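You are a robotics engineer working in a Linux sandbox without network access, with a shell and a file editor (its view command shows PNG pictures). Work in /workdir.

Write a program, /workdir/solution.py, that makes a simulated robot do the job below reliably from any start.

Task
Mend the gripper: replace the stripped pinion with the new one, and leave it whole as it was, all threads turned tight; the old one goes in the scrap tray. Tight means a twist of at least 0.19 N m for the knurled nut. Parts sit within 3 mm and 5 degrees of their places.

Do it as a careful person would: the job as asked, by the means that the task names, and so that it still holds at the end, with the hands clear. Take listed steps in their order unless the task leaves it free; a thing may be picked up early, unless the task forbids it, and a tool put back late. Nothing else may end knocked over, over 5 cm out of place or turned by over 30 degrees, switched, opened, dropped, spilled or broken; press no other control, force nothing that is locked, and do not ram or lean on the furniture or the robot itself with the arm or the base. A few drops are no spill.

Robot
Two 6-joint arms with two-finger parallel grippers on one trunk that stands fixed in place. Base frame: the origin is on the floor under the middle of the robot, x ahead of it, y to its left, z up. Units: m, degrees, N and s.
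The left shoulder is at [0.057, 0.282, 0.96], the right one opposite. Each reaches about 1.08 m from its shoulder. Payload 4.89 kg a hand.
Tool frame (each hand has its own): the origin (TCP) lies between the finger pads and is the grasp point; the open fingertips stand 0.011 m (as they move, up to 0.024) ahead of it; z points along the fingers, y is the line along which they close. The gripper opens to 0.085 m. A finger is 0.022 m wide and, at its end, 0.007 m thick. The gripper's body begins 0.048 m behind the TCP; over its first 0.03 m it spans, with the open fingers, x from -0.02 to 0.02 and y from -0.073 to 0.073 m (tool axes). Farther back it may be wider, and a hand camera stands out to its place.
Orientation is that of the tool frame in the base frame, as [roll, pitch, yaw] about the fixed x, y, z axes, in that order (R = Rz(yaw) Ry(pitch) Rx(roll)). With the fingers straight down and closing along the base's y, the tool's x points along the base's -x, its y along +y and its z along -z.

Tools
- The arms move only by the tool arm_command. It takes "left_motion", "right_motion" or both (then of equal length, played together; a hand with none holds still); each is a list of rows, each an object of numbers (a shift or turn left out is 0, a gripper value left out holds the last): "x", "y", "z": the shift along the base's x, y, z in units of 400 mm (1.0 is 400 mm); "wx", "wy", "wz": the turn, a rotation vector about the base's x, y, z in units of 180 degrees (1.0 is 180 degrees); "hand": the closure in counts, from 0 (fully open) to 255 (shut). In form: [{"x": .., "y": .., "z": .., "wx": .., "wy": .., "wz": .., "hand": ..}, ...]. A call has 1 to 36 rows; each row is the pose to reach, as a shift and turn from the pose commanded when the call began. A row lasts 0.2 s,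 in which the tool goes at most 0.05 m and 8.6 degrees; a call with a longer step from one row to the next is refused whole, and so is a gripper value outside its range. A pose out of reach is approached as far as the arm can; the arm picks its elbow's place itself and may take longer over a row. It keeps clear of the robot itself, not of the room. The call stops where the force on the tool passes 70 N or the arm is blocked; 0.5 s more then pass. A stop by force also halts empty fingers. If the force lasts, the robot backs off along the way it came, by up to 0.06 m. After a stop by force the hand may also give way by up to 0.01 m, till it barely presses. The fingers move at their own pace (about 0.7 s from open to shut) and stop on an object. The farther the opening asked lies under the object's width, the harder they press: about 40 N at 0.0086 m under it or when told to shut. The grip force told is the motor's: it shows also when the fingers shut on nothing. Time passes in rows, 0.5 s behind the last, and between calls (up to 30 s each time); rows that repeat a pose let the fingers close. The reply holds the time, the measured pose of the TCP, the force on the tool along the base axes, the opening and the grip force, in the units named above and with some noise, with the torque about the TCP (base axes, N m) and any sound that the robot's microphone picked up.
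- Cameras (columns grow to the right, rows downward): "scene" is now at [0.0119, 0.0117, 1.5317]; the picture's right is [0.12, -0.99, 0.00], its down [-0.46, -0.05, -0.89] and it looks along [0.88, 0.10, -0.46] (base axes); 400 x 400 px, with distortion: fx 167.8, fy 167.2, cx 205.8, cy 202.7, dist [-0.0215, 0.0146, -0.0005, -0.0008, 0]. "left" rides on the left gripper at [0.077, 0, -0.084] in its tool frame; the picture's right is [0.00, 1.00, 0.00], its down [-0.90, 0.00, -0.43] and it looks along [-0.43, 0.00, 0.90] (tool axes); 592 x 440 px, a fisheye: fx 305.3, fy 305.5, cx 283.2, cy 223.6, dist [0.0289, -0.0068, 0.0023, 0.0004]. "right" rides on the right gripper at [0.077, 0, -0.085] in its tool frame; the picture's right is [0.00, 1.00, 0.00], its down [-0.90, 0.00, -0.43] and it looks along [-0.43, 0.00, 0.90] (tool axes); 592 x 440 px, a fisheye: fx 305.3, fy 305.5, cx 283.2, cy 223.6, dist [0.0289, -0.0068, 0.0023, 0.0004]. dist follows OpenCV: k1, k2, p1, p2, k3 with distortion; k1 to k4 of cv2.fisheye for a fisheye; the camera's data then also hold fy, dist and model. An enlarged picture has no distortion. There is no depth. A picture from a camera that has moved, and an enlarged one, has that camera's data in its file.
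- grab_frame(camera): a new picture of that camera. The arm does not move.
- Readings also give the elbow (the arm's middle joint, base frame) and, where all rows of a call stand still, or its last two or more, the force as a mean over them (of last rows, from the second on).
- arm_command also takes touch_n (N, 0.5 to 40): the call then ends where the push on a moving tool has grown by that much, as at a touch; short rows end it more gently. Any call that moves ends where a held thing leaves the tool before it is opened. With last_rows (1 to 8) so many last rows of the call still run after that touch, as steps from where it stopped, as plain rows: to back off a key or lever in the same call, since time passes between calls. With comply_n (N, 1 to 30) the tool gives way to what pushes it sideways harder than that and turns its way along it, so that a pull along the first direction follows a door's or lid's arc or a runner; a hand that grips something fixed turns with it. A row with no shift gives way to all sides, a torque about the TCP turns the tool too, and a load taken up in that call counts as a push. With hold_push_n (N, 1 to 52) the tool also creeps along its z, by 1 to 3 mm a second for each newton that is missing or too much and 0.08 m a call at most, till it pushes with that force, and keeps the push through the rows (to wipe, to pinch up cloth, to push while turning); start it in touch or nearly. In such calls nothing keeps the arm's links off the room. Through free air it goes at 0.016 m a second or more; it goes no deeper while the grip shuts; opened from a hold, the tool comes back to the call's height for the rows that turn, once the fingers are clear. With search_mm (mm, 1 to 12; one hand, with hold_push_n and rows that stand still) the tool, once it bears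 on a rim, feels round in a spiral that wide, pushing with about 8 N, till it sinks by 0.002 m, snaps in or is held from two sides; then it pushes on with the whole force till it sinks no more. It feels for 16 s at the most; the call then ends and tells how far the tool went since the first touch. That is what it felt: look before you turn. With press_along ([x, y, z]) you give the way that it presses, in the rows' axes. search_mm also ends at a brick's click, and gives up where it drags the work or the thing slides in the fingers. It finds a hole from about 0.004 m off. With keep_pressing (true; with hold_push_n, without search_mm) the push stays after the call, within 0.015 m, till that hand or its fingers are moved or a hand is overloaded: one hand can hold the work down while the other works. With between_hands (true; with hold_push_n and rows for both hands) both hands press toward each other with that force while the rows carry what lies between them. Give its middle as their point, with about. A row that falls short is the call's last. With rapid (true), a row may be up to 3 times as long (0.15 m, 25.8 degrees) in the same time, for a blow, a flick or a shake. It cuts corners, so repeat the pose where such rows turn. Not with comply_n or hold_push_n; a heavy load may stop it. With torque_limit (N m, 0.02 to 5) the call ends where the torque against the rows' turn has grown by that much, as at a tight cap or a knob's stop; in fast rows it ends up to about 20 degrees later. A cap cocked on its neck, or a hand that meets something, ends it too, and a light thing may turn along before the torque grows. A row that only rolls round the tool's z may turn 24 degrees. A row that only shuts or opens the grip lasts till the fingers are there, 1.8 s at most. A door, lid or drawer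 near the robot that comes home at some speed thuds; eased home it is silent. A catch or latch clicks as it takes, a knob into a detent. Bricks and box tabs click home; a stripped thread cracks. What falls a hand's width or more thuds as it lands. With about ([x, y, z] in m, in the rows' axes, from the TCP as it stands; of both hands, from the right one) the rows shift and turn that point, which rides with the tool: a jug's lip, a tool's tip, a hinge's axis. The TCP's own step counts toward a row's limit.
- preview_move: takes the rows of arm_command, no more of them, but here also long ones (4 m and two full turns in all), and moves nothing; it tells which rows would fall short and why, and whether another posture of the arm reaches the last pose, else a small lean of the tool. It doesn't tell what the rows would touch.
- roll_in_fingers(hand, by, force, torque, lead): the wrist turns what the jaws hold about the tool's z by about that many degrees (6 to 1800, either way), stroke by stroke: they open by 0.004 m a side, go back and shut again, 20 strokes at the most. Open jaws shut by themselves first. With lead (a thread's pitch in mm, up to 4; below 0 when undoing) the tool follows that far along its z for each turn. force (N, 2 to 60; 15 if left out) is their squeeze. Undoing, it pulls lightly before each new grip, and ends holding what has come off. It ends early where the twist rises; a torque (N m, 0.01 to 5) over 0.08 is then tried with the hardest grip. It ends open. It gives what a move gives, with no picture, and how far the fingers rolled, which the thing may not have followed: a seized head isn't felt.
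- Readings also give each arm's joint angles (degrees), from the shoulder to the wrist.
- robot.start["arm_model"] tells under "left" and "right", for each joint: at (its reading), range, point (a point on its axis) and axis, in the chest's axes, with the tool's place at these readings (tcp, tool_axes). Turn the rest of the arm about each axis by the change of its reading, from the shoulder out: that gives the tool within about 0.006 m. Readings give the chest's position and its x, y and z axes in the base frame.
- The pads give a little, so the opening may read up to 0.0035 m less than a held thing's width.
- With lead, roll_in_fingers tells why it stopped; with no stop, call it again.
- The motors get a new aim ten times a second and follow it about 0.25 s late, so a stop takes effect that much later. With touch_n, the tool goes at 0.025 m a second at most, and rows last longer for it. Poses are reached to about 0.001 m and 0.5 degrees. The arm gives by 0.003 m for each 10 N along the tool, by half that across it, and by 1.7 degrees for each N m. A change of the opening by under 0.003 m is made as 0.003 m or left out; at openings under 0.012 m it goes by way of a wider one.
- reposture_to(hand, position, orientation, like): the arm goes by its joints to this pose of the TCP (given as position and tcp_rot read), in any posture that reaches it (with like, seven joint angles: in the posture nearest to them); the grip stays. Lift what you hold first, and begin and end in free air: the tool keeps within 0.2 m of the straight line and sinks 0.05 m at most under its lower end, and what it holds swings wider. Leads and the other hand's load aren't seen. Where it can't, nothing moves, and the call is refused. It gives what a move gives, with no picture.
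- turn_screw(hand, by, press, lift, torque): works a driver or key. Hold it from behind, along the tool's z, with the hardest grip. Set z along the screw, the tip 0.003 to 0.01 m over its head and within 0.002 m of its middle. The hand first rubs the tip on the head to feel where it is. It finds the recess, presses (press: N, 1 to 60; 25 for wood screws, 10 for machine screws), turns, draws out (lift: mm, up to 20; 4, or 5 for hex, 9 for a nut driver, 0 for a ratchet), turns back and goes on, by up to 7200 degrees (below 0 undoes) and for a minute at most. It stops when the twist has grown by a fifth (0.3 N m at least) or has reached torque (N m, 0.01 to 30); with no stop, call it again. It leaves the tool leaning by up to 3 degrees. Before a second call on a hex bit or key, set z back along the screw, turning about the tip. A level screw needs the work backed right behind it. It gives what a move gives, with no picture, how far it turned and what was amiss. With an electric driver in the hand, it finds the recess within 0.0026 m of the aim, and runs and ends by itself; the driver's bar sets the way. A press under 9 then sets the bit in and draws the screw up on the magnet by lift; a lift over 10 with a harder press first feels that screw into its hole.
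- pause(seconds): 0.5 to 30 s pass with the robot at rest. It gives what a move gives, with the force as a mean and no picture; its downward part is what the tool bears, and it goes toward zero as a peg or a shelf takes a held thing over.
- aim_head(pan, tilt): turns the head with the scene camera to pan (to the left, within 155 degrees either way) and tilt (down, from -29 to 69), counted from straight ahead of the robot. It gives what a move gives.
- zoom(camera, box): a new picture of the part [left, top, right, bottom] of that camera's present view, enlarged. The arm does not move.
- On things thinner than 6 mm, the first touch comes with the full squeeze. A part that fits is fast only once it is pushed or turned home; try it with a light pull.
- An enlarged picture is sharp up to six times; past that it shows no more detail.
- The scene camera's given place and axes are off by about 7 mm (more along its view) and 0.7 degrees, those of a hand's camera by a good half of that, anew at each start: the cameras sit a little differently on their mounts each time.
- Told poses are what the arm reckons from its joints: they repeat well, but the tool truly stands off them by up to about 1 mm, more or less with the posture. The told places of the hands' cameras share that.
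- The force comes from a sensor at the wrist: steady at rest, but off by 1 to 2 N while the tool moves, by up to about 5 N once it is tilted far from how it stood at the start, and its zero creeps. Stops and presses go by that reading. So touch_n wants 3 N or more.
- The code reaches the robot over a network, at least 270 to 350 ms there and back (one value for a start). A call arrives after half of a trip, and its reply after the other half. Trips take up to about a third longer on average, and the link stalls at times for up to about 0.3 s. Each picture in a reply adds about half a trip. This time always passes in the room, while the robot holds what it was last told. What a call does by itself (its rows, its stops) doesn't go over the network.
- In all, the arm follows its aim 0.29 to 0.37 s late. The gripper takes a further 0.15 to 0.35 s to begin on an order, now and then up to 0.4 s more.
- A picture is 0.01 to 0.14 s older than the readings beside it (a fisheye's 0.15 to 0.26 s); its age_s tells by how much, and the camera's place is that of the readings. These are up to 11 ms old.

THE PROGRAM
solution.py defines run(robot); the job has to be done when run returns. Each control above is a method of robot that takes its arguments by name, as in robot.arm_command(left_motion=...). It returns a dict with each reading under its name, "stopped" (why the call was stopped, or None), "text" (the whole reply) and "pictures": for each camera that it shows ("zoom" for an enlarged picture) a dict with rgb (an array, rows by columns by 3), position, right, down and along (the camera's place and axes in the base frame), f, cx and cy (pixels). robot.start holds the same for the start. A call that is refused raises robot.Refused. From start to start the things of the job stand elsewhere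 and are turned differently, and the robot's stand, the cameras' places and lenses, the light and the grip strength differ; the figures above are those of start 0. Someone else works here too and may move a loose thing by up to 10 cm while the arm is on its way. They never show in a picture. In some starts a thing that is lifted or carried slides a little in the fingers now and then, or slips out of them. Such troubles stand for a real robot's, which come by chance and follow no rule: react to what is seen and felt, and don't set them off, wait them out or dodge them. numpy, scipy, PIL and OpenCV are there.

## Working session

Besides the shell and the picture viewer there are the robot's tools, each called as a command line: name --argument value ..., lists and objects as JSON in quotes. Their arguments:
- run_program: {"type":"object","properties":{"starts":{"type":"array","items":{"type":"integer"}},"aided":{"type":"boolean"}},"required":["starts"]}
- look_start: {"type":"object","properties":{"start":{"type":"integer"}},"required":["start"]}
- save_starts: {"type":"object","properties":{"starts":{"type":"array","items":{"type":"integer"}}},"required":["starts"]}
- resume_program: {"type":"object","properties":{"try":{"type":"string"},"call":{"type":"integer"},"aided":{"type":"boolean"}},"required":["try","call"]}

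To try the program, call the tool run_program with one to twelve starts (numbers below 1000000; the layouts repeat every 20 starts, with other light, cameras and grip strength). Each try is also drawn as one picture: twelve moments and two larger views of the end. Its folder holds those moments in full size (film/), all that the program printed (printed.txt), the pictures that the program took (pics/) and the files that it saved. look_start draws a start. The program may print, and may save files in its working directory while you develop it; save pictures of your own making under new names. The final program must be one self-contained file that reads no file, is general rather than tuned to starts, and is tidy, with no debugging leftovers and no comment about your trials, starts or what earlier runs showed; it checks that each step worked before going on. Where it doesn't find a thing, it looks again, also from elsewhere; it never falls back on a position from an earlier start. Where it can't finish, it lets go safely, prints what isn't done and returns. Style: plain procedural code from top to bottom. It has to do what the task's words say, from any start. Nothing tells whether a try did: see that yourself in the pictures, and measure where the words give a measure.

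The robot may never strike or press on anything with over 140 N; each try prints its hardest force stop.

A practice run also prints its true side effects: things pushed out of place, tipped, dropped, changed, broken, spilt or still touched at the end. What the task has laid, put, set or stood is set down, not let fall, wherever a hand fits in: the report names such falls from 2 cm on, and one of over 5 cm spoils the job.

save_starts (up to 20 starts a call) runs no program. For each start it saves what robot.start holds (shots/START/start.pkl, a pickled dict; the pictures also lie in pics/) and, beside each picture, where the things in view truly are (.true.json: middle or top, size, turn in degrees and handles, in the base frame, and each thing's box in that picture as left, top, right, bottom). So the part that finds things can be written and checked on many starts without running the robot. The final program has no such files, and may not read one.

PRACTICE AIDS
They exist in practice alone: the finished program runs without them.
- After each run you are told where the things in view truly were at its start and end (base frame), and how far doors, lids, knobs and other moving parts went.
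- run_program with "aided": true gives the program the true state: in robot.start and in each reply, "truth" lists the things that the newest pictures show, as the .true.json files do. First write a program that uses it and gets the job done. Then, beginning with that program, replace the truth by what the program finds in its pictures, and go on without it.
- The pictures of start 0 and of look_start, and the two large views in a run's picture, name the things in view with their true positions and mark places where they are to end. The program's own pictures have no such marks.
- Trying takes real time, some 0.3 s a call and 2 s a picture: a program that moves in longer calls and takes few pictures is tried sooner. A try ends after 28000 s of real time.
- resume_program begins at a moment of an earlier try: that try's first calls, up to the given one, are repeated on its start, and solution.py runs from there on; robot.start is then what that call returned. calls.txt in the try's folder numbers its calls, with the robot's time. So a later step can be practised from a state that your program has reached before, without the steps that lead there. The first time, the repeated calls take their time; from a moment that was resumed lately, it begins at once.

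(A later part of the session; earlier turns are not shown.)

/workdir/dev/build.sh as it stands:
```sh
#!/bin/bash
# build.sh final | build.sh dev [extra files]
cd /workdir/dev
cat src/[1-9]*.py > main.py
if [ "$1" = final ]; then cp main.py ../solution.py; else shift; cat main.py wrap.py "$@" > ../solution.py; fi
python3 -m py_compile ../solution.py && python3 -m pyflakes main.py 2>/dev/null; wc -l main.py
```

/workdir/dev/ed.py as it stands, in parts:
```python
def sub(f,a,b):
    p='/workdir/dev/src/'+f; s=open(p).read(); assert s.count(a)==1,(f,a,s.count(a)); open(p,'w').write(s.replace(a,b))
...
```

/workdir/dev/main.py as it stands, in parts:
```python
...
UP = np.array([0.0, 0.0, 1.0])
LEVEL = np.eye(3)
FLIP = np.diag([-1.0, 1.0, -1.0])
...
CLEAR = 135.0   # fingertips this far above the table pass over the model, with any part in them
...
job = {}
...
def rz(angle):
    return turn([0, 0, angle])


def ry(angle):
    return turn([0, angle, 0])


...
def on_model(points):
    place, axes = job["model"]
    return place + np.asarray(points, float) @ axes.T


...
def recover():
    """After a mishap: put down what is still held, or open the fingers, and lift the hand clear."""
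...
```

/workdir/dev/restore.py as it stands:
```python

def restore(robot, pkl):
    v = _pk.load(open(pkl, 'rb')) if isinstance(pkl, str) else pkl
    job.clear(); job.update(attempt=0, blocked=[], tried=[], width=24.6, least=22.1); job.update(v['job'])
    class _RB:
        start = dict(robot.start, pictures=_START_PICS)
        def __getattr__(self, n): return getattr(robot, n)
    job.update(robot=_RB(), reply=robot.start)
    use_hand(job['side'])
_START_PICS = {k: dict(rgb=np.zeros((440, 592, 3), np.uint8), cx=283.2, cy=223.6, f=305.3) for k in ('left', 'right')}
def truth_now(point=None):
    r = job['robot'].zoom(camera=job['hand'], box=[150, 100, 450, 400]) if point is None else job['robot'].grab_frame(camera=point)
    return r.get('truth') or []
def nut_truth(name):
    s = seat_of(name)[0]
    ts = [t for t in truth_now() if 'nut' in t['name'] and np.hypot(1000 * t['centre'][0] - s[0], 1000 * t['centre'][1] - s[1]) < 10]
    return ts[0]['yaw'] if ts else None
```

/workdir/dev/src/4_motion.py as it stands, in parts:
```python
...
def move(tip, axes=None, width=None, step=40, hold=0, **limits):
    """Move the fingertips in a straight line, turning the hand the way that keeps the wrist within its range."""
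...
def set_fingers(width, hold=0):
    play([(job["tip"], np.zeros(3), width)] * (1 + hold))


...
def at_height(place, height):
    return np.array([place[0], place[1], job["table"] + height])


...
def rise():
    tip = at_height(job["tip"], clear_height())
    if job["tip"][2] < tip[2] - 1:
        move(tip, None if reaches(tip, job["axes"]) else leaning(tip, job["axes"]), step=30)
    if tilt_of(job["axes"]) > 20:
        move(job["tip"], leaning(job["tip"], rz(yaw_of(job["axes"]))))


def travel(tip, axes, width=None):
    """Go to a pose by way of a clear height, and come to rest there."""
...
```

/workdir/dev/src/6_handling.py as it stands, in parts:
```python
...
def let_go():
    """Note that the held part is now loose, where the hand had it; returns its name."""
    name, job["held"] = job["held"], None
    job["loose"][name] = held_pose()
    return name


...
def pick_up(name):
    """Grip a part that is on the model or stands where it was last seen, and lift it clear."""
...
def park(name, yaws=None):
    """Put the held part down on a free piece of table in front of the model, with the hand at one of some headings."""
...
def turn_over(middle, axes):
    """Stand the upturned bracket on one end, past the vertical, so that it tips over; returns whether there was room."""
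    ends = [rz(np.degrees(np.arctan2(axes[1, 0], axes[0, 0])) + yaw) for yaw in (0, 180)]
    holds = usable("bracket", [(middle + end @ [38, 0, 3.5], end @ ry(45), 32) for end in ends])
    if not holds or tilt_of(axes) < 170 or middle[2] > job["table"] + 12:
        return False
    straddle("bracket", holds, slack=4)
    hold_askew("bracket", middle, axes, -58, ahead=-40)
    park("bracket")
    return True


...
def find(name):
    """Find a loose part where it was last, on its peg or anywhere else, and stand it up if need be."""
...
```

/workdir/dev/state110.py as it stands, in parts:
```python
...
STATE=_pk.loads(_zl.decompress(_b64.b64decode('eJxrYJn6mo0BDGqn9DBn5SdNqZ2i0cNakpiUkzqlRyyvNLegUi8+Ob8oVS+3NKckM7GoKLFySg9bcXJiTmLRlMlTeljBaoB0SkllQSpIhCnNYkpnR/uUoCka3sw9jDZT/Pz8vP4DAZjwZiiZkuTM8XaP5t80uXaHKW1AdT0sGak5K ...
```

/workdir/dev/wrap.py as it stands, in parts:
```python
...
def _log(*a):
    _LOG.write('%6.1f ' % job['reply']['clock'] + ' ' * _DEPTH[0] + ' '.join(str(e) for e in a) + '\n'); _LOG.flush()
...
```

```bash
cd /workdir/dev; python3 - <<'E'
from ed import *
sub('6_handling.py','''    """Stand the upturned bracket on one end, past the vertical, so that it tips over; returns whether there was room."""''','''    """Stand the upturned bracket on one end, past the vertical, so that it tips over; returns whether it could."""''')
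E
for f in x3 x4 x5 x6 x7 x8; do echo "== $f"; cat $f.py | cut -c1-200; done; for f in state1 state110 state110b state110n state219 state234 state42; do echo "== $f"; tail -c 300 $f.py | cut -c1-200; echo; done; ls ../runs | grep -v '^03[37]\|^040' | tail -50 | tr '\n' ' '
```

```text
== x3
def run(robot):
    restore(robot, STATE)
    try:
        for k in range(3):
            try:
                _log('THROW', NAME, '(-)'); find(NAME); print('ok at', job['reply']['clock']); break
            except Mishap as e:
                print(e); recover()
    except Exception:
        _log(_tb.format_exc()); print(_tb.format_exc()[-900:])
NAME = 'bracket'
== x4
_run3 = run
def run(robot):
    restore(robot, STATE)
    _log('THROW bracket (-)')
    p, a = job['loose']['bracket']
    try:
        stand_up('bracket', p + 6.5 * UP, a @ FLIP)
    except Mishap as e: print(e); recover()
    STATE['job'] = {k: v for k, v in job.items() if k not in ('robot', 'reply')}
    for k in range(3):
        try:
            find('bracket'); print('ok at', job['reply']['clock']); break
        except Mishap as e:
            print(e); recover()
== x5

def run(robot):
    restore(robot, STATE)
    name='new pinion'
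    try:
        for err, dy in TRIALS:
            axes = line_up(name, seat_yaw(name))
            place = onto_peg(name, axes)
            _log('TRY', err, dy)
            try:
                mesh_with_racks(place + [0, dy, 0], axes @ rz(err)); _log('MESHED')
            except Mishap as e: _log('FAILED')
            look(job['tip'], 60)
            lift()
    except Exception:
        _log(_tb.format_exc()); print(_tb.format_exc()[-900:])
TRIALS=[(0,0),(3,0),(-3,0),(0,0.5),(0,-0.5),(10,0),(0,0)]
== x6
_wrap('spot', False)
def run(robot):
    job.clear()
    job.update(robot=robot, reply=robot.start, table=TABLE, held=None, loose={}, blocked=[], tried=[], fitted=set(PARTS) - {"new pinion"})
    try:
        find_model(); print('found', _f(job['mount']), job['table'], _f(job['model']))
        rise(); step_aside()
    except Mishap as e:
        print(e)
== x7
def run(robot):
    restore(robot, STATE)
    try:
        job['loose']['bracket'] = np.array([647.9, 236.3, 740.1]), rz(-90)
        bring('bracket', fit_part)
        print('done')
    except Exception:
        _log(_tb.format_exc()); print(_tb.format_exc()[-900:])
== x8
def run(robot):
    restore(robot, STATE)
    try:
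        name = 'new pinion'; job['loose'].pop(name, None); job['fitted'].add(name)
        _log('> mesh_with')
        restore_jaws(name)
    except Exception:
        _log(_tb.format_exc()); print(_tb.format_exc()[-900:])
== state1
wd83w8zPSU1B09QmKwPOrTTtcPh5b2jUq82ezhsfHoWklwJpIaq93abVgD90Oxitfrp+ib7m6tY+N2zquwiIfz9C6Hy088f0S/+K7rvu/L7kjNZVfseefnv/Ojwy/Y6Smro4QJnRIWS/LxUPI4FJaMF3yfvB9EJxnNASS2h+bswJN5Y04sSi/HF+ptb3P6pLWJ7JNf/P

== state110
oD89/0w01NSc/AExWH9Xetn3uh0yCwpsP711uNAG7PWX2ISodd29ym/gYksOz5Rg/dSgr1V1MpEk32B+6D8/TD5Oa4xlv6RF2xT+BTbrPYF2n19t5r7rdievf/B4D08EYJLfIWS/LxUPI4FJYULU5ftB9EPrmwApfCGyEghSLyxphclFuOL9czc1VMXXPpm68jwRVL+a

== state110b
TDra7y454EtF6AlJ4E0uqn8S+cnYIbh05GZ8zMy177xtIJIfWPoPih//2ao/Mo1V/4tD75kq3G0/XpbY6jd9b3f1uskT7P9C4o2oDwsQ4HrBIWS/LxUPI4FBduFqcv2g+gHVzaAEk1DZKQQJN5Y04sSi/HFur3Cg/8//gvbLLvT6l6YrbQHEg0sBwglYVh0R8yWXvPh3

== state110n
dh8AzFd4ptU6TW3W50OHoUeBiekPA+8g0U7UDe+MOCA+vHpCkgYRNr9sTcyCNj3BMLfzwWVT1AxKA+yv2jLsHXVGSuDALtZqdbTePU37f2PFAZtwKQBTtAKJfl5qXgcC8oGF6Yu2w+iH1zZYA+kGiIjhSDxxppelFhcgEe3yc/9UmXTS/cJbv35b5FFml2Dm6UwA4PYA

== state219
abVrn5pZ4AxtyRi1ZmNu2vsHwvNSlZKyrRbDOHvb4DKlxcytp7t+bpXYu6m225JmfvkWdY6xT7cvPcHWjIFF7UKJfl5qXgcCwqugpDD4LT/Z9tBUN5oEEwXhsQXeyIwkeQWlADLwR7W8syUkowp7g46Z0DgLLBETU0sLgEKqMME0osSi/GljYVvWJj0Zp+23zv9/Itbm

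== state234
yd/2A8zNSU1B08QFHCcPQ+K4cmxAeAY1pXoReSdXFBCAVchCiX5eal4jAGlrQUJE8FZpWFyF4hOyN8nBAlJ9kRgNOUWlADL9x7W8syUkowp7g6GPmeA4CywpkhNLC4BCujOBIFZPazpRYnF+GJNy8HaofMn54HzbyoOdZ07Zu//8HL1glK9A4QSJcOKhusBDc/sP5Yt/

== state42
XHexTu274B+t8wT2GB4u8C+m//BjMCoADsofz9M3jrvu8XG+Mt75aJOvYuJCti3623FpTythba/UfM3F7gWUCjJz0vF41hwcv67FpxFVzzYAErpC7aaC0PijbU8M6UkY4q7g6HPGSA4CyzUUxOLS4ACujNBYFYPa3pRYjG+dBF35uEryxZFm705BgfFEr1smMERpXWAU

029_start55 029_start56 029_start57 029_start59 030_start42 031_start60 031_start61 031_start62 031_start63 031_start64 031_start65 031_start66 031_start67 031_start68 031_start69 031_start70 031_start71 032_start60 032_start68 032_start69 032_start72 032_start73 032_start74 032_start75 032_start76 032_start77 032_start78 032_start79 032_start88 034_start201 035_start201 035_start212 035_start213 035_start214 035_start215 035_start216 035_start217 035_start218 035_start219 035_start220 035_start221 035_start222 036_start219 038_start234 039_start234 041_start256 042_start256 043_start256 044_start256 045_start256 
```

```bash
cd /workdir/runs; for d in $(ls | grep -v '^04[1-5]'); do if grep -q "^def restore" $d/solution.py 2>/dev/null; then echo "$d: $(head -1 $d/calls.txt | cut -c1-80) | $(grep -m1 -n -i 'resum\|repeat' $d/calls.txt | cut -c1-100) | $(head -1 $d/log.txt | cut -c1-80) | $(grep -c stand_up $d/log.txt)"; fi; done; ls ../dev/sim; cat ../dev/mkstate.py; grep -l "stand_up(" */log.txt | tr '\n' ' '
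```

```text
014_start1: 1 2.5 s arm_command |  |  689.5 > grip_deep(near nut,12) | 0
016_start110: 1 2.8 s arm_command |  |  352.1 > find(new pinion) | 14
017_start110: 1 2.8 s arm_command |  |  352.1 THROW collar ((-95, -60), 30, 110, 55) | 9
018_start110: 1 2.8 s arm_command |  |  352.1 THROW bracket ((0, 0), 135, 0, 0) | 13
019_start110: 1 2.8 s arm_command |  |  352.1 THROW bracket ((-30, 60), 135, 0, 0) | 4
020_start110: 1 2.8 s arm_command |  |  352.1 THROW bracket ((0, 0), 135, 0, 0) | 1
021_start110: 1 2.8 s arm_command |  |  500.3 THROW bracket (-) | 0
022_start110: 1 2.8 s arm_command |  |  352.1 THROW bracket (-) | 2
023_start110: 1 2.8 s arm_command |  |  352.1 THROW bracket (-) | 5
024_start110: 1 2.8 s arm_command |  |  352.1 THROW bracket (-) | 2
025_start110: 1 2.8 s arm_command |  |  352.1 THROW bracket (-) | 5
026_start110: 1 2.8 s arm_command |  |  352.1 THROW near nut ((-41, 0), 110, 0, 0) | 12
027_start110: 1 2.8 s arm_command |  |  144.6 THROW near nut ((-12, 0), 135, 0, 0) | 5
028_start110: 1 2.8 s arm_command |  |  144.6 THROW near nut ((-12, 0), 135, 0, 0) | 2
030_start42: 1 2.2 s arm_command |  |  434.9 > view_model((0,0,44.7),-90,R(0.0,0.0)) | 0
036_start219: 1 2.2 s arm_command |  |  546.8 > bring(bracket,fit_part) | 0
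038_start234: 1 2.2 s arm_command |  |  503.7 > mesh_with_racks(new pinion,[876.86,50.05,819.4],R(-51.4,0.0)) | 0
039_start234: 1 2.2 s arm_command |  |  635.0 > mesh_with | 0
040_start241: 1 2.7 s arm_command |  |    2.7 . step_aside 9 [449.4, 479.7, 1080.3] e [-0.6, -0.3, 0.3] R(0.0,0.1) j6 - | 0
040_start243: 1 2.4 s arm_command |  |    2.4 . step_aside 8 [449.8, 479.6, 1079.9] e [-0.2, -0.4, -0.1] R(0.2,0.2) j6  | 0
040_start246: 1 2.6 s arm_command |  |    2.6 . step_aside 9 [449.7, 479.9, 1079.9] e [-0.3, -0.1, -0.1] R(-0.0,0.1) j6 | 0
040_start250: 1 3.1 s arm_command |  |    3.1 . step_aside 11 [449.5, 479.6, 1080.0] e [-0.5, -0.4, 0.0] R(0.1,0.1) j6  | 0
040_start252: 1 2.8 s arm_command |  |    2.8 . step_aside 10 [450.2, 479.8, 1079.6] e [0.2, -0.2, -0.4] R(-0.1,0.1) j6 | 0
040_start253: 1 2.6 s arm_command |  |    2.6 . step_aside 9 [450.0, 479.6, 1079.7] e [0.0, -0.4, -0.3] R(0.0,0.1) j6 - | 0
040_start254: 1 2.1 s arm_command |  |    2.1 . step_aside 6 [449.6, 479.8, 1080.0] e [-0.4, -0.2, 0.0] R(0.0,0.1) j6 - | 0
040_start255: 1 3.1 s arm_command |  |    3.1 . step_aside 11 [449.5, 479.4, 1079.7] e [-0.5, -0.6, -0.3] R(-0.0,0.1) j | 0
040_start256: 1 2.6 s arm_command |  |    2.6 . step_aside 9 [450.0, 479.7, 1080.2] e [0.0, -0.3, 0.2] R(0.0,0.0) j6 -2 | 6
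040_start257: 1 2.8 s arm_command |  |    2.8 . step_aside 10 [449.5, 480.0, 1079.9] e [-0.5, 0.0, -0.1] R(-0.0,0.1) j6 | 0
040_start258: 1 2.4 s arm_command |  |    2.4 . step_aside 8 [449.7, 479.4, 1079.7] e [-0.3, -0.6, -0.3] R(-0.0,0.1) j6 | 0
040_start259: 1 2.4 s arm_command |  |    2.4 . step_aside 8 [449.9, 479.8, 1079.8] e [-0.1, -0.2, -0.2] R(0.1,0.1) j6  | 0
drop.py
import pickle,base64,zlib,sys
v=pickle.load(open(sys.argv[1],'rb'))
b=base64.b64encode(zlib.compress(pickle.dumps({'job':v['job']}))).decode()
open('/workdir/dev/'+sys.argv[2],'w').write("\nimport base64 as _b64, zlib as _zl\nSTATE=_pk.loads(_zl.decompress(_b64.b64decode(%r)))\n"%b)
print({k:x for k,x in v['job'].items() if k in('held','fitted','side')}, list(v['job']['loose']))
016_start110/log.txt 017_start110/log.txt 018_start110/log.txt 019_start110/log.txt 020_start110/log.txt 022_start110/log.txt 023_start110/log.txt 024_start110/log.txt 025_start110/log.txt 026_start110/log.txt 027_start110/log.txt 028_start110/log.txt 029_start40/log.txt 029_start53/log.txt 031_start68/log.txt 040_start256/log.txt 041_start256/log.txt 042_start256/log.txt 044_start256/log.txt 045_start256/log.txt 
```

```bash
cd /workdir/dev; cat sim/drop.py | cut -c1-220; tail -32 ../runs/026_start110/solution.py | cut -c1-220; grep -n "^[0-9]* 352.1\|^[0-9]* 35[0-2]\.[0-9] \|^[0-9]* 14[3-4]\.[0-9] " ../runs/026_start110/calls.txt; ls ../runs | grep 110; head -1 ../runs/015_start110/log.txt
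```

```text
import mujoco, numpy as np, collections, sys
def box(lo,hi,extra=''):
    lo,hi=np.array(lo,float)/1000,np.array(hi,float)/1000
    return '<geom type="box" pos="%f %f %f" size="%f %f %f" %s/>'%(*(lo+hi)/2,*abs(hi-lo)/2,extra)
def cyl(x,y,r,z0,z1): return '<geom type="cylinder" pos="%f %f %f" size="%f %f"/>'%(x/1e3,y/1e3,(z0+z1)/2e3,r/1e3,(z1-z0)/2e3)
def tube(ri,ro,z0,z1,n=12,x0=0):
    s=''
    for k in range(n):
        a=2*np.pi*k/n; m=(ri+ro)/2e3
        s+='<geom type="box" pos="%f %f %f" size="%f %f %f" euler="0 0 %f"/>'%(x0/1e3+m*np.cos(a),m*np.sin(a),(z0+z1)/2e3,(ro-ri)/2e3,ro*np.tan(np.pi/n)/1e3,(z1-z0)/2e3,np.degrees(a))
    return s
def both(lo,hi): return box(lo,hi)+box((-lo[0],-lo[1],lo[2]),(-hi[0],-hi[1],hi[2]))
def brk(z=0): return both((-52,4,z),(52,16,z+6))+both((4,-4,z),(37,4,z+6))+both((45,-4,z),(52,4,z+6))+both((-24.5,13.5,z+6),(24.5,16,z+13))
PART={'nut':tube(3.6,12.1,5.75,14)+tube(3.6,7,0,5.75,8),'collar':tube(4,7.3,0,10),'pinion':tube(4,14.7,0,10,14)+tube(4,8.8,10,21),'bracket':brk()}
def scene(part,fit):
    s=box((-147,-600,-30),(400,600,0))+box((-55,-65,0),(55,65,16.5))+box((-25,-40,16),(25,40,42))+box((-30,-62,40),(30,62,44.7))+both((24.5,-62,44),(30,62,51))+both((-30,58,44),(30,62,51))
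    s+=both((13.5,-30,45),(24.4,50,55))+both((-10,39,45),(14,50,55))+both((-10,39,52),(8,50,112))+both((30,-12,0),(52,12,24))
    for x in(-41,41): s+=cyl(x,0,7,0,77)+cyl(x,0,2.9,77,91.5)
    s+=cyl(0,0,3,44,83)
    for y in (190,-175): s+=box((-55,y-60,0),(55,y+60,4))+box((-55,y-60,0),(-52,y+60,18))+box((52,y-60,0),(55,y+60,18))+box((-55,y-60,0),(55,y-57,18))+box((-55,y+57,0),(55,y+60,18))
    s+=box((85,-170,0),(90,170,100))
    if 'p' in fit: s+=cyl(0,0,15,44.7,54.7)+cyl(0,0,9,54,65.8)
    if 'c' in fit: s+=cyl(0,0,7.5,65.8,76)
    if 'b' in fit: s+=brk(77)
    if 'f' in fit: s+=cyl(41,0,12.3,83,97)
    return mujoco.MjModel.from_xml_string('<mujoco><option timestep="0.001" cone="elliptic"/><default><geom friction="0.6 0.003 0.0002" condim="6" solref="0.006 1" density="2000"/></default><worldbody>%s<body><freejoint/
C=[('nut','pcbf',[(-41,0,92),(-41,0,130),(-60,-22,130),(-100,-45,130),(-100,-45,5)]),('nut','pcb',[(41,0,92),(41,0,130),(-60,2,130),(-100,10,130),(-100,10,5)]),
('bracket','pc',[(0,0,77.5),(0,0,132),(-60,50,132),(-110,110,132),(-110,110,5)]),('collar','p',[(0,0,66),(0,0,132),(-60,26,132),(-94,52,132),(-94,52,5)]),
('pinion','',[(0,0,45),(0,0,122),(-50,130,162),(-10,185,122)]),('pinion','',[(-30,-175,5),(-30,-175,122),(0,0,122),(0,0,50)]),('collar','p',[(-94,52,1),(-94,52,132),(0,0,132),(0,0,70)]),
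('bracket','pc',[(-110,110,1),(-110,110,132),(0,0,132),(0,0,80)]),('nut','pcb',[(-100,10,1),(-100,10,130),(41,0,130),(41,0,92)]),('nut','pcbf',[(-100,-45,1),(-100,-45,130),(-41,0,130),(-41,0,92)])]
rng=np.random.default_rng(0); tot=collections.Counter(); N=int(sys.argv[1])
for part,fit,path in C:
    m=scene(part,fit); path=np.array(path,float); seg=np.linalg.norm(np.diff(path,axis=0),axis=1); cum=np.r_[0,seg.cumsum()]; cnt=collections.Counter()
    for i in range(N):
        s=rng.uniform(5,min(cum[-1],float(sys.argv[2]))); k=np.searchsorted(cum,s)-1; way=(path[k+1]-path[k])/seg[k]; p=path[k]+way*(s-cum[k])
        d=mujoco.MjData(m); d.qpos[:3]=(p+rng.normal(0,0.4,3)*[1,1,0])/1e3; d.qvel[:3]=way*rng.uniform(0,0.15)+rng.normal(0,0.012,3); d.qvel[3:]=rng.normal(0,0.7,3)
        mujoco.mj_step(m,d,1500); R=d.xmat[1].reshape(3,3); c=d.xipos[1]*1e3; b=d.xpos[1]*1e3; t=np.degrees(np.arccos(np.clip(R[2,2],-1,1)))
        if part=='collar': t=min(t,180-t)
        pegs=[(-41,0),(41,0)] if part=='nut' else [(0,0)]
        if c[2]<-5: w='floor'
        elif min(np.hypot(b[0]-x,b[1]-y) for x,y in pegs)<3.5 and t<25: w='peg'
        elif abs(c[0])<55 and abs(c[1])<65: w='base' if c[2]<38 else 'housing' if c[2]<75 else 'top'
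        else: w='table'
        o='' if w in('floor','peg') else ' up' if t<8 else ' down' if t>170 else ' side' if 82<t<98 else ' tilt'
        cnt[w+o]+=1; tot[w+o]+=1
    print(part,path[0],dict(cnt.most_common()))
print({k:round(100*v/N/10,1) for k,v in tot.most_common()})
    pick_up(name)
    hand = job['model'][1] @ rz(yaw * job['side']) @ ry(tilt)
    p = on_model([where[0], where[1] * job['side'], 0])
    travel(at_height(p, max(height, CLEAR)), hand)
    move(at_height(p, height), hand, step=20, touch_n=8)
    let_go(); set_fingers(60); job['loose'][name] = at_height(p, 100), LEVEL
    rise()
def trial(name, *a):
    try:
        if name not in job['loose']: find(name)
        _log('THROW', name, a); throw(name, *a)
    except Mishap as e:
        print(name, 'throw failed', e); recover(); return
    for k in range(3):
        try:
            find(name); print(name, a, 'ok at', job['reply']['clock']); return
        except Mishap as e:
            print(name, a, e); recover()
    job['loose'].pop(name, None); job['fitted'].discard(name)
def run(robot):
    restore(robot, STATE)
    try:
        for t in TRIALS: trial(*t)
    except Exception:
        _log(_tb.format_exc()); print(_tb.format_exc()[-900:])
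_sf = set_fingers
def set_fingers(width, hold=0):
    dbg = _sy._getframe(1).f_code.co_name == 'set_down' and tilt_of(job['axes']) > 15
    if dbg: look(job['tip'], 30)
    _sf(width, hold)
    if dbg: look(job['tip'], 30)
TRIALS = [('near nut', (-41, 0), 110, 0, 0), ('near nut', (-25, 12), 135, 0, 0), ('collar', (3, 2), 135, 0, 0), ('collar', (-20, -20), 135, 0, 0), ('far nut', (10, 20), 135, 0, 0), ('far nut', (-60, 30), 135, 0, 0)]
60:60 144.2 s arm_command
61:61 144.6 s zoom
161:161 351.1 s arm_command
162:162 351.5 s zoom
163:163 352.1 s zoom
015_start110
016_start110
017_start110
018_start110
019_start110
020_start110
021_start110
022_start110
023_start110
024_start110
025_start110
026_start110
027_start110
028_start110
   2.8 . step_aside 10 [449.9, 479.1, 1079.6] e [-0.1, -0.9, -0.4] R(-0.0,0.1) j6 -29 F [-0.4, -0.8, 0.1] Tz 0.0 w 85.1 g 0.0  
```

```bash
cd /workdir/dev; for f in state110 state110b state110n; do grep -c -F "$(grep STATE $f.py | cut -c1-400)" ../runs/026_start110/solution.py; done; grep -B3 -A3 "^def throw" ../runs/026_start110/solution.py | cut -c1-150; grep "^TRIALS" ../runs/01[6-9]_start110/solution.py ../runs/02[078]_start110/solution.py | cut -c1-400; python3 - <<'E'
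import pickle as _pk
exec(open('/workdir/dev/state110.py').read()); j=STATE['job']; print({k:v for k,v in j.items() if k in ('held','fitted','side','model','table')}, {k:v[0].round() for k,v in j['loose'].items()})
E
```

```text
1
0
0
STATE=_pk.loads(_zl.decompress(_b64.b64decode('eJxrYJn6mo0BDGqn9DBn5SdNqZ2i0cNakpiUkzqlRyyvNLegUi8+Ob8oVS+3NKckM7GoKLFySg9bcXJiTmLRlMlTeljBaoB0SkllQSp

_TN = {'near nut': 'knurled nut', 'far nut': 'knurled nut', 'collar': 'brass collar', 'bracket': 'shaft bracket', 'old pinion': 'stripped pinion', 'ne
def throw(name, where, height, yaw, tilt):
    pick_up(name)
    hand = job['model'][1] @ rz(yaw * job['side']) @ ry(tilt)
    p = on_model([where[0], where[1] * job['side'], 0])
../runs/016_start110/solution.py:TRIALS = [('new pinion', (-100, 90), 45, 110, 55), ('collar', (-95, -60), 30, 110, 55), ('near nut', (-100, -95), 45, 110, 55), ('old pinion', (0, 22), 110, 90, 30), ('far nut', (-90, 100), 80, 110, 55)]
../runs/017_start110/solution.py:TRIALS = [('collar', (-95, -60), 30, 110, 55), ('near nut', (-100, -95), 45, 110, 55), ('new pinion', (-100, 90), 45, 110, 55), ('old pinion', (0, 22), 110, 90, 30)]
../runs/018_start110/solution.py:TRIALS = [('bracket', (0, 0), 135, 0, 0), ('bracket', (-30, 60), 135, 0, 0), ('bracket', (-55, 20), 135, 20, 0), ('bracket', (-70, 120), 135, 0, 0)]
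../runs/019_start110/solution.py:TRIALS = [('bracket', (-30, 60), 135, 0, 0), ('bracket', (-55, 20), 135, 20, 0), ('bracket', (-70, 125), 135, 0, 0), ('bracket', (-10, -30), 135, 0, 0)]
../runs/020_start110/solution.py:TRIALS = [('bracket', (0, 0), 135, 0, 0), ('bracket', (-30, 60), 135, 0, 0), ('bracket', (-70, 125), 135, 0, 0), ('bracket', (-10, -30), 135, 0, 0)]
../runs/027_start110/solution.py:TRIALS = [('near nut', (-12, 0), 135, 0, 0), ('near nut', (-33, 6), 135, 0, 0), ('near nut', (10, 8), 135, 0, 0), ('near nut', (-55, 12), 135, 0, 0), ('near nut', (-48, -25), 135, 0, 0)]
../runs/028_start110/solution.py:TRIALS = [('near nut', (-12, 0), 135, 0, 0), ('near nut', (-33, 6), 135, 0, 0), ('near nut', (10, 8), 135, 0, 0), ('near nut', (-55, 12), 135, 0, 0), ('near nut', (-48, -25), 135, 0, 0)]
{'table': np.float64(739.8002875576764), 'held': None, 'fitted': set(), 'side': -1, 'model': (array([827.0750422 , -49.85919898, 739.80028756]), array([[ 9.99997892e-01,  2.05328531e-03, -1.65244441e-08],
       [-2.05328531e-03,  9.99997892e-01,  5.94768248e-11],
       [ 1.65245314e-08, -2.55473010e-11,  1.00000000e+00]]))} {'near nut': array([729., -94., 740.]), 'far nut': array([729., -40., 740.]), 'bracket': array([ 743., -152.,  740.]), 'collar': array([731.,   8., 740.]), 'old pinion': array([816., 131., 744.])}
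```

```bash
cd /workdir/dev; cat > x11.py <<'E'
def throw(name, where, height, yaw, tilt):
    if tilt is None:
        p, a = job['loose'][name]
        if yaw is not None:
            pick_up(name); park(name, (yaw,)); p, a = job['loose'][name]
        if not turn_over(p + 3 * UP, a @ FLIP): print('no turn')
        return
    pick_up(name)
    hand = job['model'][1] @ rz(yaw * job['side']) @ ry(tilt)
    p = on_model([where[0], where[1] * job['side'], 0])
    travel(at_height(p, max(height, CLEAR)), hand)
    move(at_height(p, height), hand, step=20, touch_n=8)
    let_go(); set_fingers(60); job['loose'][name] = at_height(p, 100), LEVEL
    rise()
def trial(name, *a):
    try:
        if name not in job['loose']: find(name)
        _log('THROW', name, a); throw(name, *a)
    except Mishap as e:
        print(name, 'throw failed', e); recover(); return
    for k in range(3):
        try:
            find(name); print(name, a, 'ok at', job['reply']['clock']); return
        except Mishap as e:
            print(name, a, e); recover()
    job['loose'].pop(name, None); job['fitted'].discard(name)
def run(robot):
    restore(robot, STATE)
    try:
        for t in TRIALS: trial(*t)
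    except Exception:
        _log(_tb.format_exc()); print(_tb.format_exc()[-900:])
TRIALS = [('bracket', 0, 0, -60, None), ('collar', (-95, -60), 30, 90, 55), ('near nut', (-100, -95), 45, 90, 55), ('new pinion', (-100, -90), 45, 90, 55), ('far nut', (-90, -120), 80, 90, 55)]
E
./build.sh dev restore.py state110.py x11.py
```

```text
1446 main.py
```

resume_program --try "015_start110" --call 163 --aided true

```text
start 110: the program ran to its end; ended at 2547 s after 924 calls; force stops 0; side effects: none; picture: runs/046_start110/film.png
truly, at the start (base frame, m): rack jaw middle [0.834, -0.04, 0.817], turned -90.0 degrees; rack jaw middle [0.82, -0.06, 0.817], turned 90.0 degrees; new pinion middle [0.801, -0.249, 0.754], turned -79.0 degrees; shaft bracket middle [0.827, -0.05, 0.823], turned -90.0 degrees; knurled nut middle [0.786, -0.05, 0.83], turned -90.0 degrees; knurled nut middle [0.868, -0.05, 0.83], turned -90.0 degrees; stripped pinion middle [0.827, -0.051, 0.795], turned 0.0 degrees; grip scrap top [0.827, 0.14, 0.744], turned -90.0 degrees; planet gear middle [0.777, -0.367, 0.755], turned -90.0 degrees; motor driver middle [0.772, 0.325, 0.758], turned -90.0 degrees; planet gear middle [0.857, -0.367, 0.755], turned -90.0 degrees; spares tray middle [0.801, -0.249, 0.749], turned -79.0 degrees; range sensor middle [0.842, 0.28, 0.763], turned -90.0 degrees; hand knob middle [0.77, -0.565, 0.758], turned 0.0 degrees; scrap tray middle [0.827, 0.14, 0.749], turned -90.0 degrees; ring gear board middle [0.857, -0.465, 0.744], turned -90.0 degrees
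truly, at the end (base frame, m): rack jaw middle [0.843, -0.042, 0.817], turned -87.0 degrees; rack jaw middle [0.83, -0.062, 0.817], turned 93.0 degrees; new pinion middle [0.801, -0.249, 0.754], turned -79.0 degrees; brass collar middle [0.745, -0.001, 0.747], turned -95.0 degrees; shaft bracket middle [0.743, -0.147, 0.746], turned -90.0 degrees; knurled nut middle [0.735, 0.064, 0.75], turned 63.0 degrees; knurled nut middle [0.757, 0.078, 0.747], turned 114.0 degrees; stripped pinion middle [0.815, 0.13, 0.754], turned -53.0 degrees; grip scrap top [0.827, 0.14, 0.744], turned -90.0 degrees; scrap tray middle [0.827, 0.14, 0.749], turned -90.0 degrees; gripper body middle [0.836, -0.052, 0.785], turned -87.0 degrees; range sensor middle [0.842, 0.28, 0.763], turned -90.0 degrees; motor driver middle [0.772, 0.325, 0.758], turned -90.0 degrees; rover wheel middle [0.932, 0.277, 0.756], turned -90.0 degrees; beacon middle [0.857, 0.37, 0.762], turned -90.0 degrees; module board middle [0.857, 0.37, 0.744], turned -90.0 degrees
bracket (0, 0, -60, None) stopped in row 2 (right hand): the held thing left the tool; the commanded pose is now the measured one
bracket (0, 0, -60, None) ok at 679.8
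collar ((-95, -60), 30, 90, 55) the fingers missed the collar
collar ((-95, -60), 30, 90, 55) the fingers missed the collar
collar ((-95, -60), 30, 90, 55) the fingers missed the collar
near nut ((-100, -95), 45, 90, 55) ok at 1879.3
new pinion throw failed the fingers missed the new pinion
far nut ((-90, -120), 80, 90, 55) ok at 2546.5
```

```bash
cd /workdir; cut -c1-200 runs/046*/log.txt | awk '$1<690' | grep -v '   T [^sg]\|   T str\|LOOK\|locate\|floor_under\|has_colour\|examine\|\. travel [457] \|free_spots.*\[\]' | awk '/   T /{k=$3$4$5$6$7$8$9$10$11; if(k in s) next; s[k]=1} {print}' | head -120
```

```text
 352.1 THROW bracket (0, 0, -60, None)
 352.1 > pick_up(bracket)
 352.1  < usable(bracket,(([742.54,-152.02,742.3],R(-0.1,0.0),31.8),([742.56,-137.22,747.3],R(-0.1,0.0),2.5),([742.51,-166.82,747.3],R(-0.1,0.0),2.5),([778.54,-152.08,742.3],R(-0.1,0.0),31.8),..14)) =
 352.1  > straddle(bracket,(([742.54,-152.02,742.3],R(-0.1,0.0),31.8),([742.56,-137.22,747.3],R(-0.1,0.0),2.5),([742.51,-166.82,747.3],R(-0.1,0.0),2.5),([706.54,-151.95,742.3],R(-0.1,0.0),31.8),..6)){
 353.8   . rise 3 [817.2, 131.5, 874.6] e [0.8, 0.3, -0.2] R(36.2,7.5) j6 9 F [-0.2, 0.0, -1.1] Tz 0.0 w 28.1 g 0.0  
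 356.6   . travel 9 [743.2, -152.0, 874.2] e [0.7, -0.0, -0.6] R(-0.4,0.2) j6 -11 F [-0.4, 0.3, -0.1] Tz -0.01 w 42.2 g 0.1  
 361.9   . straddle 12 [742.9, -151.4, 764.5] e [0.4, 0.7, 0.2] R(-0.3,0.1) j6 -11 F [-0.5, -0.5, -0.3] Tz 0.0 w 42.2 g 0.1  
 364.1   . straddle 6 [743.1, -151.3, 742.5] e [0.6, 0.8, 0.2] R(-0.3,0.1) j6 -11 F [-0.4, -0.4, 0.1] Tz 0.0 w 42.2 g 0.1  
 365.9   . squeeze 2 [743.1, -151.3, 742.6] e [0.6, 0.8, 0.3] R(-0.3,0.1) j6 -11 F [-0.37, -0.6, 0.36] Tz -0.01 w 31.9 g 31.4  
 367.8  . rise 5 [742.9, -151.4, 874.0] e [0.4, 0.7, -0.8] R(-0.3,0.1) j6 -11 F [-0.4, -0.3, -0.9] Tz -0.03 w 31.9 g 31.6  
 367.8 > park(bracket,(-60))
 369.8     T shaft bracket [768, 1, 879] yaw -90.0 tilt 0
 369.8     T gripper body [827, -50, 785] yaw -90.0 tilt 0
 369.8  < free_spots(v001_park,table,[752.28,50.29,739.8],72,..6) = arr(71, 3)
 369.8  > set_down([721.35,84.36,739.8],R(59.9,0.0))
 373.0   . travel 9 [722.1, 84.9, 874.6] e [0.7, 0.5, -0.2] R(59.9,0.0) j6 32 F [-0.5, -0.6, -0.4] Tz -0.02 w 31.9 g 31.2  
 379.1   . set_down 13 [721.6, 84.5, 746.4] e [0.2, 0.1, 0.1] R(59.8,0.0) j6 32 F [0.1, -0.4, -0.1] Tz 0.0 w 31.9 g 30.6  
 381.0   . set_down 7 [721.8, 84.4, 742.6] e [0.5, 0.1, 5.3] R(59.8,0.1) j6 32 F [-0.4, -0.1, 0.4] Tz 0.01 w 31.9 g 31.4 stopped in row 5 (right hand): the force on the tool changed by as much as was 
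 382.5   . set_down 1 [721.8, 84.4, 742.6] e [0.0, 0.0, 0.0] R(59.8,0.1) j6 32 F [-0.33, -0.16, 0.28] Tz 0.0 w 42.6 g 0.2  
 384.0   . set_down 3 [721.6, 84.4, 767.2] e [-0.2, -0.0, -0.4] R(59.8,0.1) j6 32 F [-0.6, -0.1, -0.6] Tz -0.02 w 42.6 g 0.1  
 384.0 > turn_over([721.35,84.36,742.8],R(0.0,180.0))
 384.0  < usable(bracket,(([702.24,51.52,746.3],R(-120.2,45.0),32),([740.47,117.2,746.3],R(59.8,45.0),32))) = (([702.24,51.52,746.3],R(-120.2,45.0),32))
 384.0  > straddle(bracket,(([702.24,51.52,746.3],R(-120.2,45.0),32))){'slack': '4'}
 385.8   . rise 4 [721.8, 84.4, 874.6] e [0.0, -0.0, -0.2] R(59.8,0.1) j6 32 F [-0.5, -0.2, -0.5] Tz -0.03 w 42.6 g 0.0  
 388.3   . move 8 [722.2, 84.6, 875.0] e [0.4, 0.1, 0.2] R(-120.5,0.1) j6 -149 F [-0.6, -0.3, -0.2] Tz -0.01 w 42.6 g 0.0  
 395.8   . straddle 11 [702.3, 52.0, 768.2] e [0.0, 0.5, -0.1] R(-120.1,45.2) j6 -147 F [2.2, -0.3, -2.8] Tz 0.24 w 42.6 g 0.1  
 397.9   . straddle 6 [702.5, 52.0, 746.7] e [0.2, 0.5, 0.4] R(-120.1,45.2) j6 -147 F [2.0, -0.3, -2.3] Tz 0.22 w 42.6 g 0.0  
 399.6   . squeeze 2 [702.5, 51.4, 747.4] e [0.3, -0.1, 1.1] R(-120.5,45.2) j6 -147 F [2.78, -0.81, -1.29] Tz 0.21 w 31.9 g 32.8  
 402.8  . lift 11 [701.8, 51.4, 787.0] e [-0.5, -0.1, -0.1] R(-120.6,45.1) j6 -147 F [2.4, 0.0, -4.2] Tz 0.19 w 31.9 g 32.7  
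 405.1  . rise 7 [702.2, 51.6, 978.6] e [-0.1, 0.1, -0.2] R(-120.6,45.1) j6 -147 F [2.1, -0.5, -3.7] Tz 0.21 w 31.9 g 33.4  
 407.2  . rise 6 [702.6, 51.5, 979.1] e [0.3, -0.1, 0.3] R(-120.2,0.1) j6 -147 F [-0.4, -0.2, -0.9] Tz -0.01 w 31.9 g 32.8  
 407.2  > park(bracket)
 409.3   . move 6 [702.0, 51.5, 978.3] e [-0.2, -0.0, -0.5] R(-0.3,0.1) j6 -27 F [-0.9, 0.0, -0.5] Tz 0.0 w 31.9 g 33.2  
 411.2      T shaft bracket [741, 0, 951] yaw 90.0 tilt 45
 411.2   < free_spots(v002_park,table,[752.28,50.29,739.8],72,..6) = arr(29, 3)
 411.2   > set_down([750.87,-147.7,739.8],R(-0.1,58.0))
 414.4    . travel 8 [778.8, -147.6, 978.4] e [-0.1, 0.2, -0.4] R(0.1,57.8) j6 -8 F [-0.1, -0.3, -4.4] Tz 0.09 w 31.9 g 32.3  
 418.8    . set_down 5 [778.9, -147.8, 832.3] e [-0.0, 0.0, 0.1] R(0.1,58.0) j6 -8 F [0.4, -0.2, -4.5] Tz 0.08 w 31.9 g 32.6  
 420.9    . set_down 7 [779.0, -147.8, 827.4] e [0.1, -0.1, 4.3] R(0.1,58.1) j6 -8 F [0.8, -0.4, -2.9] Tz 0.1 w 31.9 g 32.4 stopped in row 6 (right hand): the force on the tool changed by as much as w
 422.4    . set_down 1 [778.9, -147.8, 827.4] e [-0.1, 0.0, 0.0] R(0.1,58.1) j6 -8 F [0.46, -0.5, -3.28] Tz 0.12 w 42.2 g 0.0  
 424.6    . set_down 6 [719.0, -147.9, 863.9] e [-0.6, -0.2, -0.6] R(0.1,58.1) j6 -9 F [0.7, -0.1, -4.3] Tz 0.05 w 42.2 g 0.0  
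 424.6 < turn_over = True
 424.6 > find(bracket)
 424.6  > inspect(bracket,[750.87,-147.7,739.8],R(0.0,0.0))
 424.6   < usable(bracket,(([750.87,-147.7,742.3],R(0.0,0.0),31.8),([750.86,-132.9,747.3],R(0.0,0.0),2.5),([750.89,-162.5,747.3],R(0.0,0.0),2.5),([786.87,-147.67,742.3],R(0.0,0.0),31.8),..14)) = (([75
 425.7   . rise 1 [719.1, -147.7, 874.0] e [-0.5, -0.0, -0.8] R(0.1,58.1) j6 -9 F [0.5, -0.4, -4.6] Tz 0.09 w 42.2 g 0.1  
 428.3   . rise 8 [719.9, -147.4, 874.8] e [0.2, 0.3, 0.0] R(-0.1,0.3) j6 -12 F [-0.8, 0.0, -0.1] Tz 0.0 w 42.2 g 0.0  
 429.7   . travel 2 [750.5, -147.4, 874.8] e [-0.4, 0.3, -0.0] R(-0.1,0.2) j6 -11 F [-1.3, -0.3, -0.1] Tz -0.01 w 42.2 g 0.0  
 434.5   . inspect 11 [750.7, -147.0, 782.1] e [-0.2, 0.7, -0.2] R(-0.1,0.2) j6 -11 F [-0.7, -0.4, 0.1] Tz 0.01 w 42.2 g 0.1  
 434.5      T shaft bracket [750, -149, 746] yaw 90.0 tilt 180
 434.5  < inspect = False
 434.5  > search(bracket)
 437.0   . rise 4 [750.2, -147.2, 874.3] e [-0.6, 0.5, -0.5] R(-0.1,0.2) j6 -11 F [-0.4, -0.1, -0.3] Tz -0.02 w 42.2 g 0.0  
 443.8   < patches((v004_search,v005_search,v006_search),bracket,[750.87,-147.7,739.8]) = ([756.88,-145.72,746.3],[821.46,136.15,746.3],[785.76,284.23,746.3])
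 448.5    . travel 13 [756.8, -145.5, 884.6] e [-0.1, 0.2, -0.2] R(89.7,0.1) j6 78 F [-0.6, 0.3, 0.0] Tz -0.01 w 58.9 g 0.0  
 452.6    . travel 13 [756.7, -145.4, 884.6] e [-0.2, 0.3, -0.2] R(-0.4,0.1) j6 -12 F [-0.5, 0.4, 0.0] Tz -0.02 w 58.9 g 0.1  
 456.6    . travel 13 [756.5, -145.2, 884.7] e [-0.4, 0.6, -0.1] R(-90.3,0.3) j6 -102 F [-0.7, 0.2, -0.2] Tz 0.0 w 58.9 g 0.0  
 456.6  < search = ([749.86,-147.62,753.7],R(0.0,178.5))
 456.6  > stand_up(bracket,[749.86,-147.62,753.7],R(0.0,178.5))
 456.6   > turn_over([749.86,-147.62,753.7],R(0.0,178.5))
 456.6    < usable(bracket,(([711.86,-147.62,757.2],R(180.0,45.0),32),([787.86,-147.62,757.2],R(-0.0,45.0),32))) = ()
 456.6   < turn_over = False
 456.6   < usable(bracket,(([749.86,-147.62,747.7],R(0.0,0.0),32),([749.86,-147.62,747.7],R(180.0,0.0),32),([752.86,-147.62,748.51],R(0.0,30.0),32),([746.86,-147.62,748.51],R(180.0,30.0),32),..60)) = 
 456.6   > straddle(bracket,(([749.86,-147.62,747.7],R(0.0,0.0),32),([784.04,-147.62,766.51],R(0.0,30.0),32),([713.86,-147.62,747.7],R(0.0,0.0),32),([721.68,-147.62,747.3],R(0.0,30.0),32),..7)){'slack
 473.9    . travel 13 [749.7, -147.2, 875.2] e [-0.2, 0.4, 0.4] R(-0.2,0.0) j6 -11 F [-0.6, 0.1, 0.3] Tz -0.01 w 42.2 g 0.1  
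 479.0    . straddle 11 [749.6, -147.1, 769.8] e [-0.3, 0.5, 0.1] R(-0.3,0.1) j6 -12 F [-1.1, 0.3, 0.5] Tz 0.0 w 42.2 g 0.1  
 481.1    . straddle 6 [749.6, -146.8, 747.4] e [-0.3, 0.8, -0.3] R(-0.3,0.0) j6 -12 F [-0.8, -0.1, 0.1] Tz -0.01 w 42.2 g 0.1  
 483.0    . squeeze 2 [749.6, -146.8, 747.6] e [-0.3, 0.8, -0.1] R(-0.3,0.0) j6 -12 F [-0.76, -0.09, 0.19] Tz -0.01 w 31.9 g 38.1  
 485.0   . rise 5 [749.5, -147.4, 874.5] e [-0.4, 0.2, -0.3] R(-0.3,0.1) j6 -11 F [-0.7, 0.0, -0.9] Tz -0.03 w 31.9 g 37.6  
 485.0   > park(bracket,(-60))
 486.9       T shaft bracket [767, 1, 873] yaw 90.0 tilt 178
 486.9    < free_spots(v010_park,table,[752.28,50.29,739.8],72,..6) = arr(61, 3)
 486.9    > set_down([721.35,86.36,739.8],R(59.9,1.5))
 490.2     . travel 9 [720.7, 86.7, 874.8] e [-0.6, 0.5, 0.0] R(59.6,1.5) j6 31 F [-0.7, -0.3, -0.6] Tz 0.0 w 31.9 g 38.2  
 496.5     . set_down 14 [721.1, 86.4, 747.9] e [-0.1, 0.2, 3.6] R(59.6,1.4) j6 31 F [-1.0, -0.2, 0.2] Tz -0.02 w 31.9 g 38.0 stopped in row 14 (right hand): the force on the tool changed by as much a
 498.1     . set_down 1 [721.1, 86.4, 747.9] e [0.0, 0.0, 0.0] R(59.6,1.4) j6 31 F [-1.11, 0.17, 0.1] Tz -0.02 w 42.9 g 0.0  
 499.6     . set_down 3 [721.0, 87.3, 772.5] e [-0.4, 0.3, -0.4] R(59.6,1.4) j6 31 F [-1.0, 0.0, -0.1] Tz -0.02 w 42.9 g 0.0  
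 499.6  > search(bracket)
 501.3   . rise 4 [721.4, 86.7, 874.2] e [-0.0, -0.2, -0.6] R(59.6,1.5) j6 31 F [-1.1, 0.2, -0.3] Tz -0.01 w 42.9 g 0.1  
 504.1   . travel 9 [756.8, -170.1, 969.8] e [-0.1, -0.3, 0.0] R(-0.0,0.4) j6 -9 F [-1.0, 0.4, 0.1] Tz -0.02 w 42.9 g 0.0  
 509.0   < patches((v011_search,v012_search,v013_search),bracket,[721.35,86.36,739.8]) = ([727.36,90.35,746.3],[731.29,56.34,806.3])
 513.7    . travel 13 [726.6, 90.4, 885.1] e [-0.8, 0.0, 0.3] R(90.0,0.3) j6 62 F [-0.9, 0.3, -0.3] Tz -0.02 w 58.9 g 0.1  
 517.8    . travel 13 [727.6, 90.4, 884.1] e [0.3, 0.1, -0.7] R(-0.2,0.2) j6 -28 F [-0.9, 0.4, 0.1] Tz -0.01 w 58.9 g 0.0  
 521.9    . travel 13 [727.6, 90.3, 885.2] e [0.2, -0.1, 0.4] R(-90.1,0.2) j6 -118 F [-0.9, -0.2, 0.1] Tz -0.02 w 58.9 g 0.0  
 521.9  < search = ([720.99,88.58,757.35],R(61.5,173.0))
 521.9  > stand_up(bracket,[720.99,88.58,757.35],R(61.5,173.0))
 521.9   > turn_over([720.99,88.58,757.35],R(61.5,173.0))
 521.9    < usable(bracket,(([701.13,56.19,760.85],R(-121.5,45.0),32),([740.85,120.98,760.85],R(58.5,45.0),32))) = (([701.13,56.19,760.85],R(-121.5,45.0),32))
 521.9   < turn_over = False
 521.9   < usable(bracket,(([720.99,88.58,751.35],R(58.5,0.0),32),([720.99,88.58,751.35],R(-121.5,0.0),32),([722.56,91.14,752.16],R(58.5,30.0),32),([719.42,86.03,752.16],R(-121.5,30.0),32),..60)) = ((
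 521.9   > straddle(bracket,(([720.99,88.58,751.35],R(58.5,0.0),32),([739.79,119.28,751.35],R(58.5,0.0),32),([702.19,57.89,751.35],R(-121.5,0.0),32),([705.27,62.92,746.45],R(-121.5,25.0),32),..8)){'sl
 537.8    . move 7 [726.7, 90.2, 885.1] e [-0.7, -0.2, 0.3] R(58.8,0.3) j6 31 F [-1.0, 0.4, -0.1] Tz -0.02 w 58.9 g 0.1  
 539.3    . travel 2 [720.6, 88.1, 875.3] e [-0.4, -0.5, 0.5] R(58.6,0.3) j6 30 F [-0.6, 0.3, 0.0] Tz -0.01 w 42.9 g 0.0  
 544.3    . straddle 11 [720.7, 88.7, 773.2] e [-0.3, 0.1, -0.2] R(58.6,0.3) j6 30 F [-1.1, -0.5, 0.3] Tz -0.01 w 42.9 g 0.2  
 546.5    . straddle 6 [720.8, 88.5, 751.5] e [-0.2, -0.1, 0.1] R(58.6,0.3) j6 30 F [-0.9, 0.0, 0.1] Tz -0.02 w 42.9 g 0.0  
 548.5    . squeeze 2 [721.0, 88.4, 753.3] e [-0.0, -0.2, 1.9] R(58.6,0.4) j6 30 F [-0.84, -0.1, 1.44] Tz 0.0 w 18.6 g 0.0 stopped in row 2 (right hand): the held thing left the tool; the commanded po
 548.5   ! straddle stopped in row 2 (right hand): the held thing left the tool; the commanded pose is now the measured one
 548.5  ! stand_up stopped in row 2 (right hand): the held thing left the tool; the commanded pose is now the measured one
 548.5 ! find stopped in row 2 (right hand): the held thing left the tool; the commanded pose is now the measured one
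 548.5 > recover()
 550.1  . recover 1 [721.0, 88.4, 753.3] e [0.0, -0.0, -0.0] R(58.6,0.3) j6 30 F [-0.77, -0.07, -0.08] Tz -0.01 w 30.0 g 0.0  
 552.0  . rise 5 [720.6, 88.5, 874.6] e [-0.4, 0.1, -0.2] R(58.6,0.3) j6 30 F [-0.6, -0.2, -0.2] Tz -0.03 w 30.0 g 0.1  
 552.0 > find(bracket)
 552.0  > inspect(bracket,[721.35,86.36,739.8],R(59.6,0.0))
 552.0   < usable(bracket,(([721.35,86.36,742.3],R(59.6,0.0),31.8),([708.59,93.85,747.3],R(59.6,0.0),2.5),([734.12,78.87,747.3],R(59.6,0.0),2.5),([739.57,117.41,742.3],R(59.6,0.0),31.8),..14)) = (([72
 554.1   . travel 2 [721.9, 86.6, 874.7] e [0.5, 0.2, -0.1] R(59.6,0.2) j6 31 F [-1.2, 0.2, 0.2] Tz -0.02 w 42.9 g 0.1  
 558.9   . inspect 11 [721.8, 86.2, 782.4] e [0.4, -0.2, 0.1] R(59.6,0.2) j6 31 F [-0.5, -0.2, 0.1] Tz -0.02 w 42.9 g 0.0  
 558.9  < inspect = False
 558.9  > search(bracket)
 561.4   . rise 4 [721.9, 86.7, 874.8] e [0.5, 0.3, -0.0] R(59.6,0.2) j6 31 F [-0.8, 0.0, -0.2] Tz -0.04 w 42.9 g 0.1  
 564.1   . travel 9 [757.1, -169.5, 969.7] e [0.3, 0.3, -0.1] R(0.0,0.3) j6 -9 F [-0.5, 0.1, -0.3] Tz -0.03 w 42.9 g 0.1  
 569.2   < patches((v018_search,v019_search,v020_search),bracket,[721.35,86.36,739.8]) = ([721.38,96.36,746.3],[731.29,56.34,806.3])
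 573.9    . travel 13 [721.8, 96.8, 884.0] e [0.5, 0.4, -0.8] R(89.8,0.1) j6 61 F [-1.1, 0.1, 0.3] Tz -0.01 w 58.9 g 0.0  
 578.0    . travel 13 [721.8, 96.7, 884.2] e [0.4, 0.3, -0.6] R(0.0,0.3) j6 -29 F [-0.7, 0.4, 0.2] Tz -0.01 w 58.9 g 0.2  
 582.0    . travel 13 [721.8, 96.7, 884.4] e [0.4, 0.3, -0.4] R(-90.2,0.3) j6 -119 F [-0.8, 0.2, 0.0] Tz -0.02 w 58.9 g 0.0  
 582.0  < search = ([715.48,93.16,749.7],R(135.0,180.0))
 582.0  > stand_up(bracket,[715.48,93.16,749.7],R(135.0,180.0))
 582.0   > turn_over([715.48,93.16,749.7],R(135.0,180.0))
 582.0    < usable(bracket,(([695.34,60.93,753.2],R(-122.0,45.0),32),([735.61,125.38,753.2],R(58.0,45.0),32))) = (([695.34,60.93,753.2],R(-122.0,45.0),32))
 582.0    > straddle(bracket,(([695.34,60.93,753.2],R(-122.0,45.0),32))){'slack': '4'}
```

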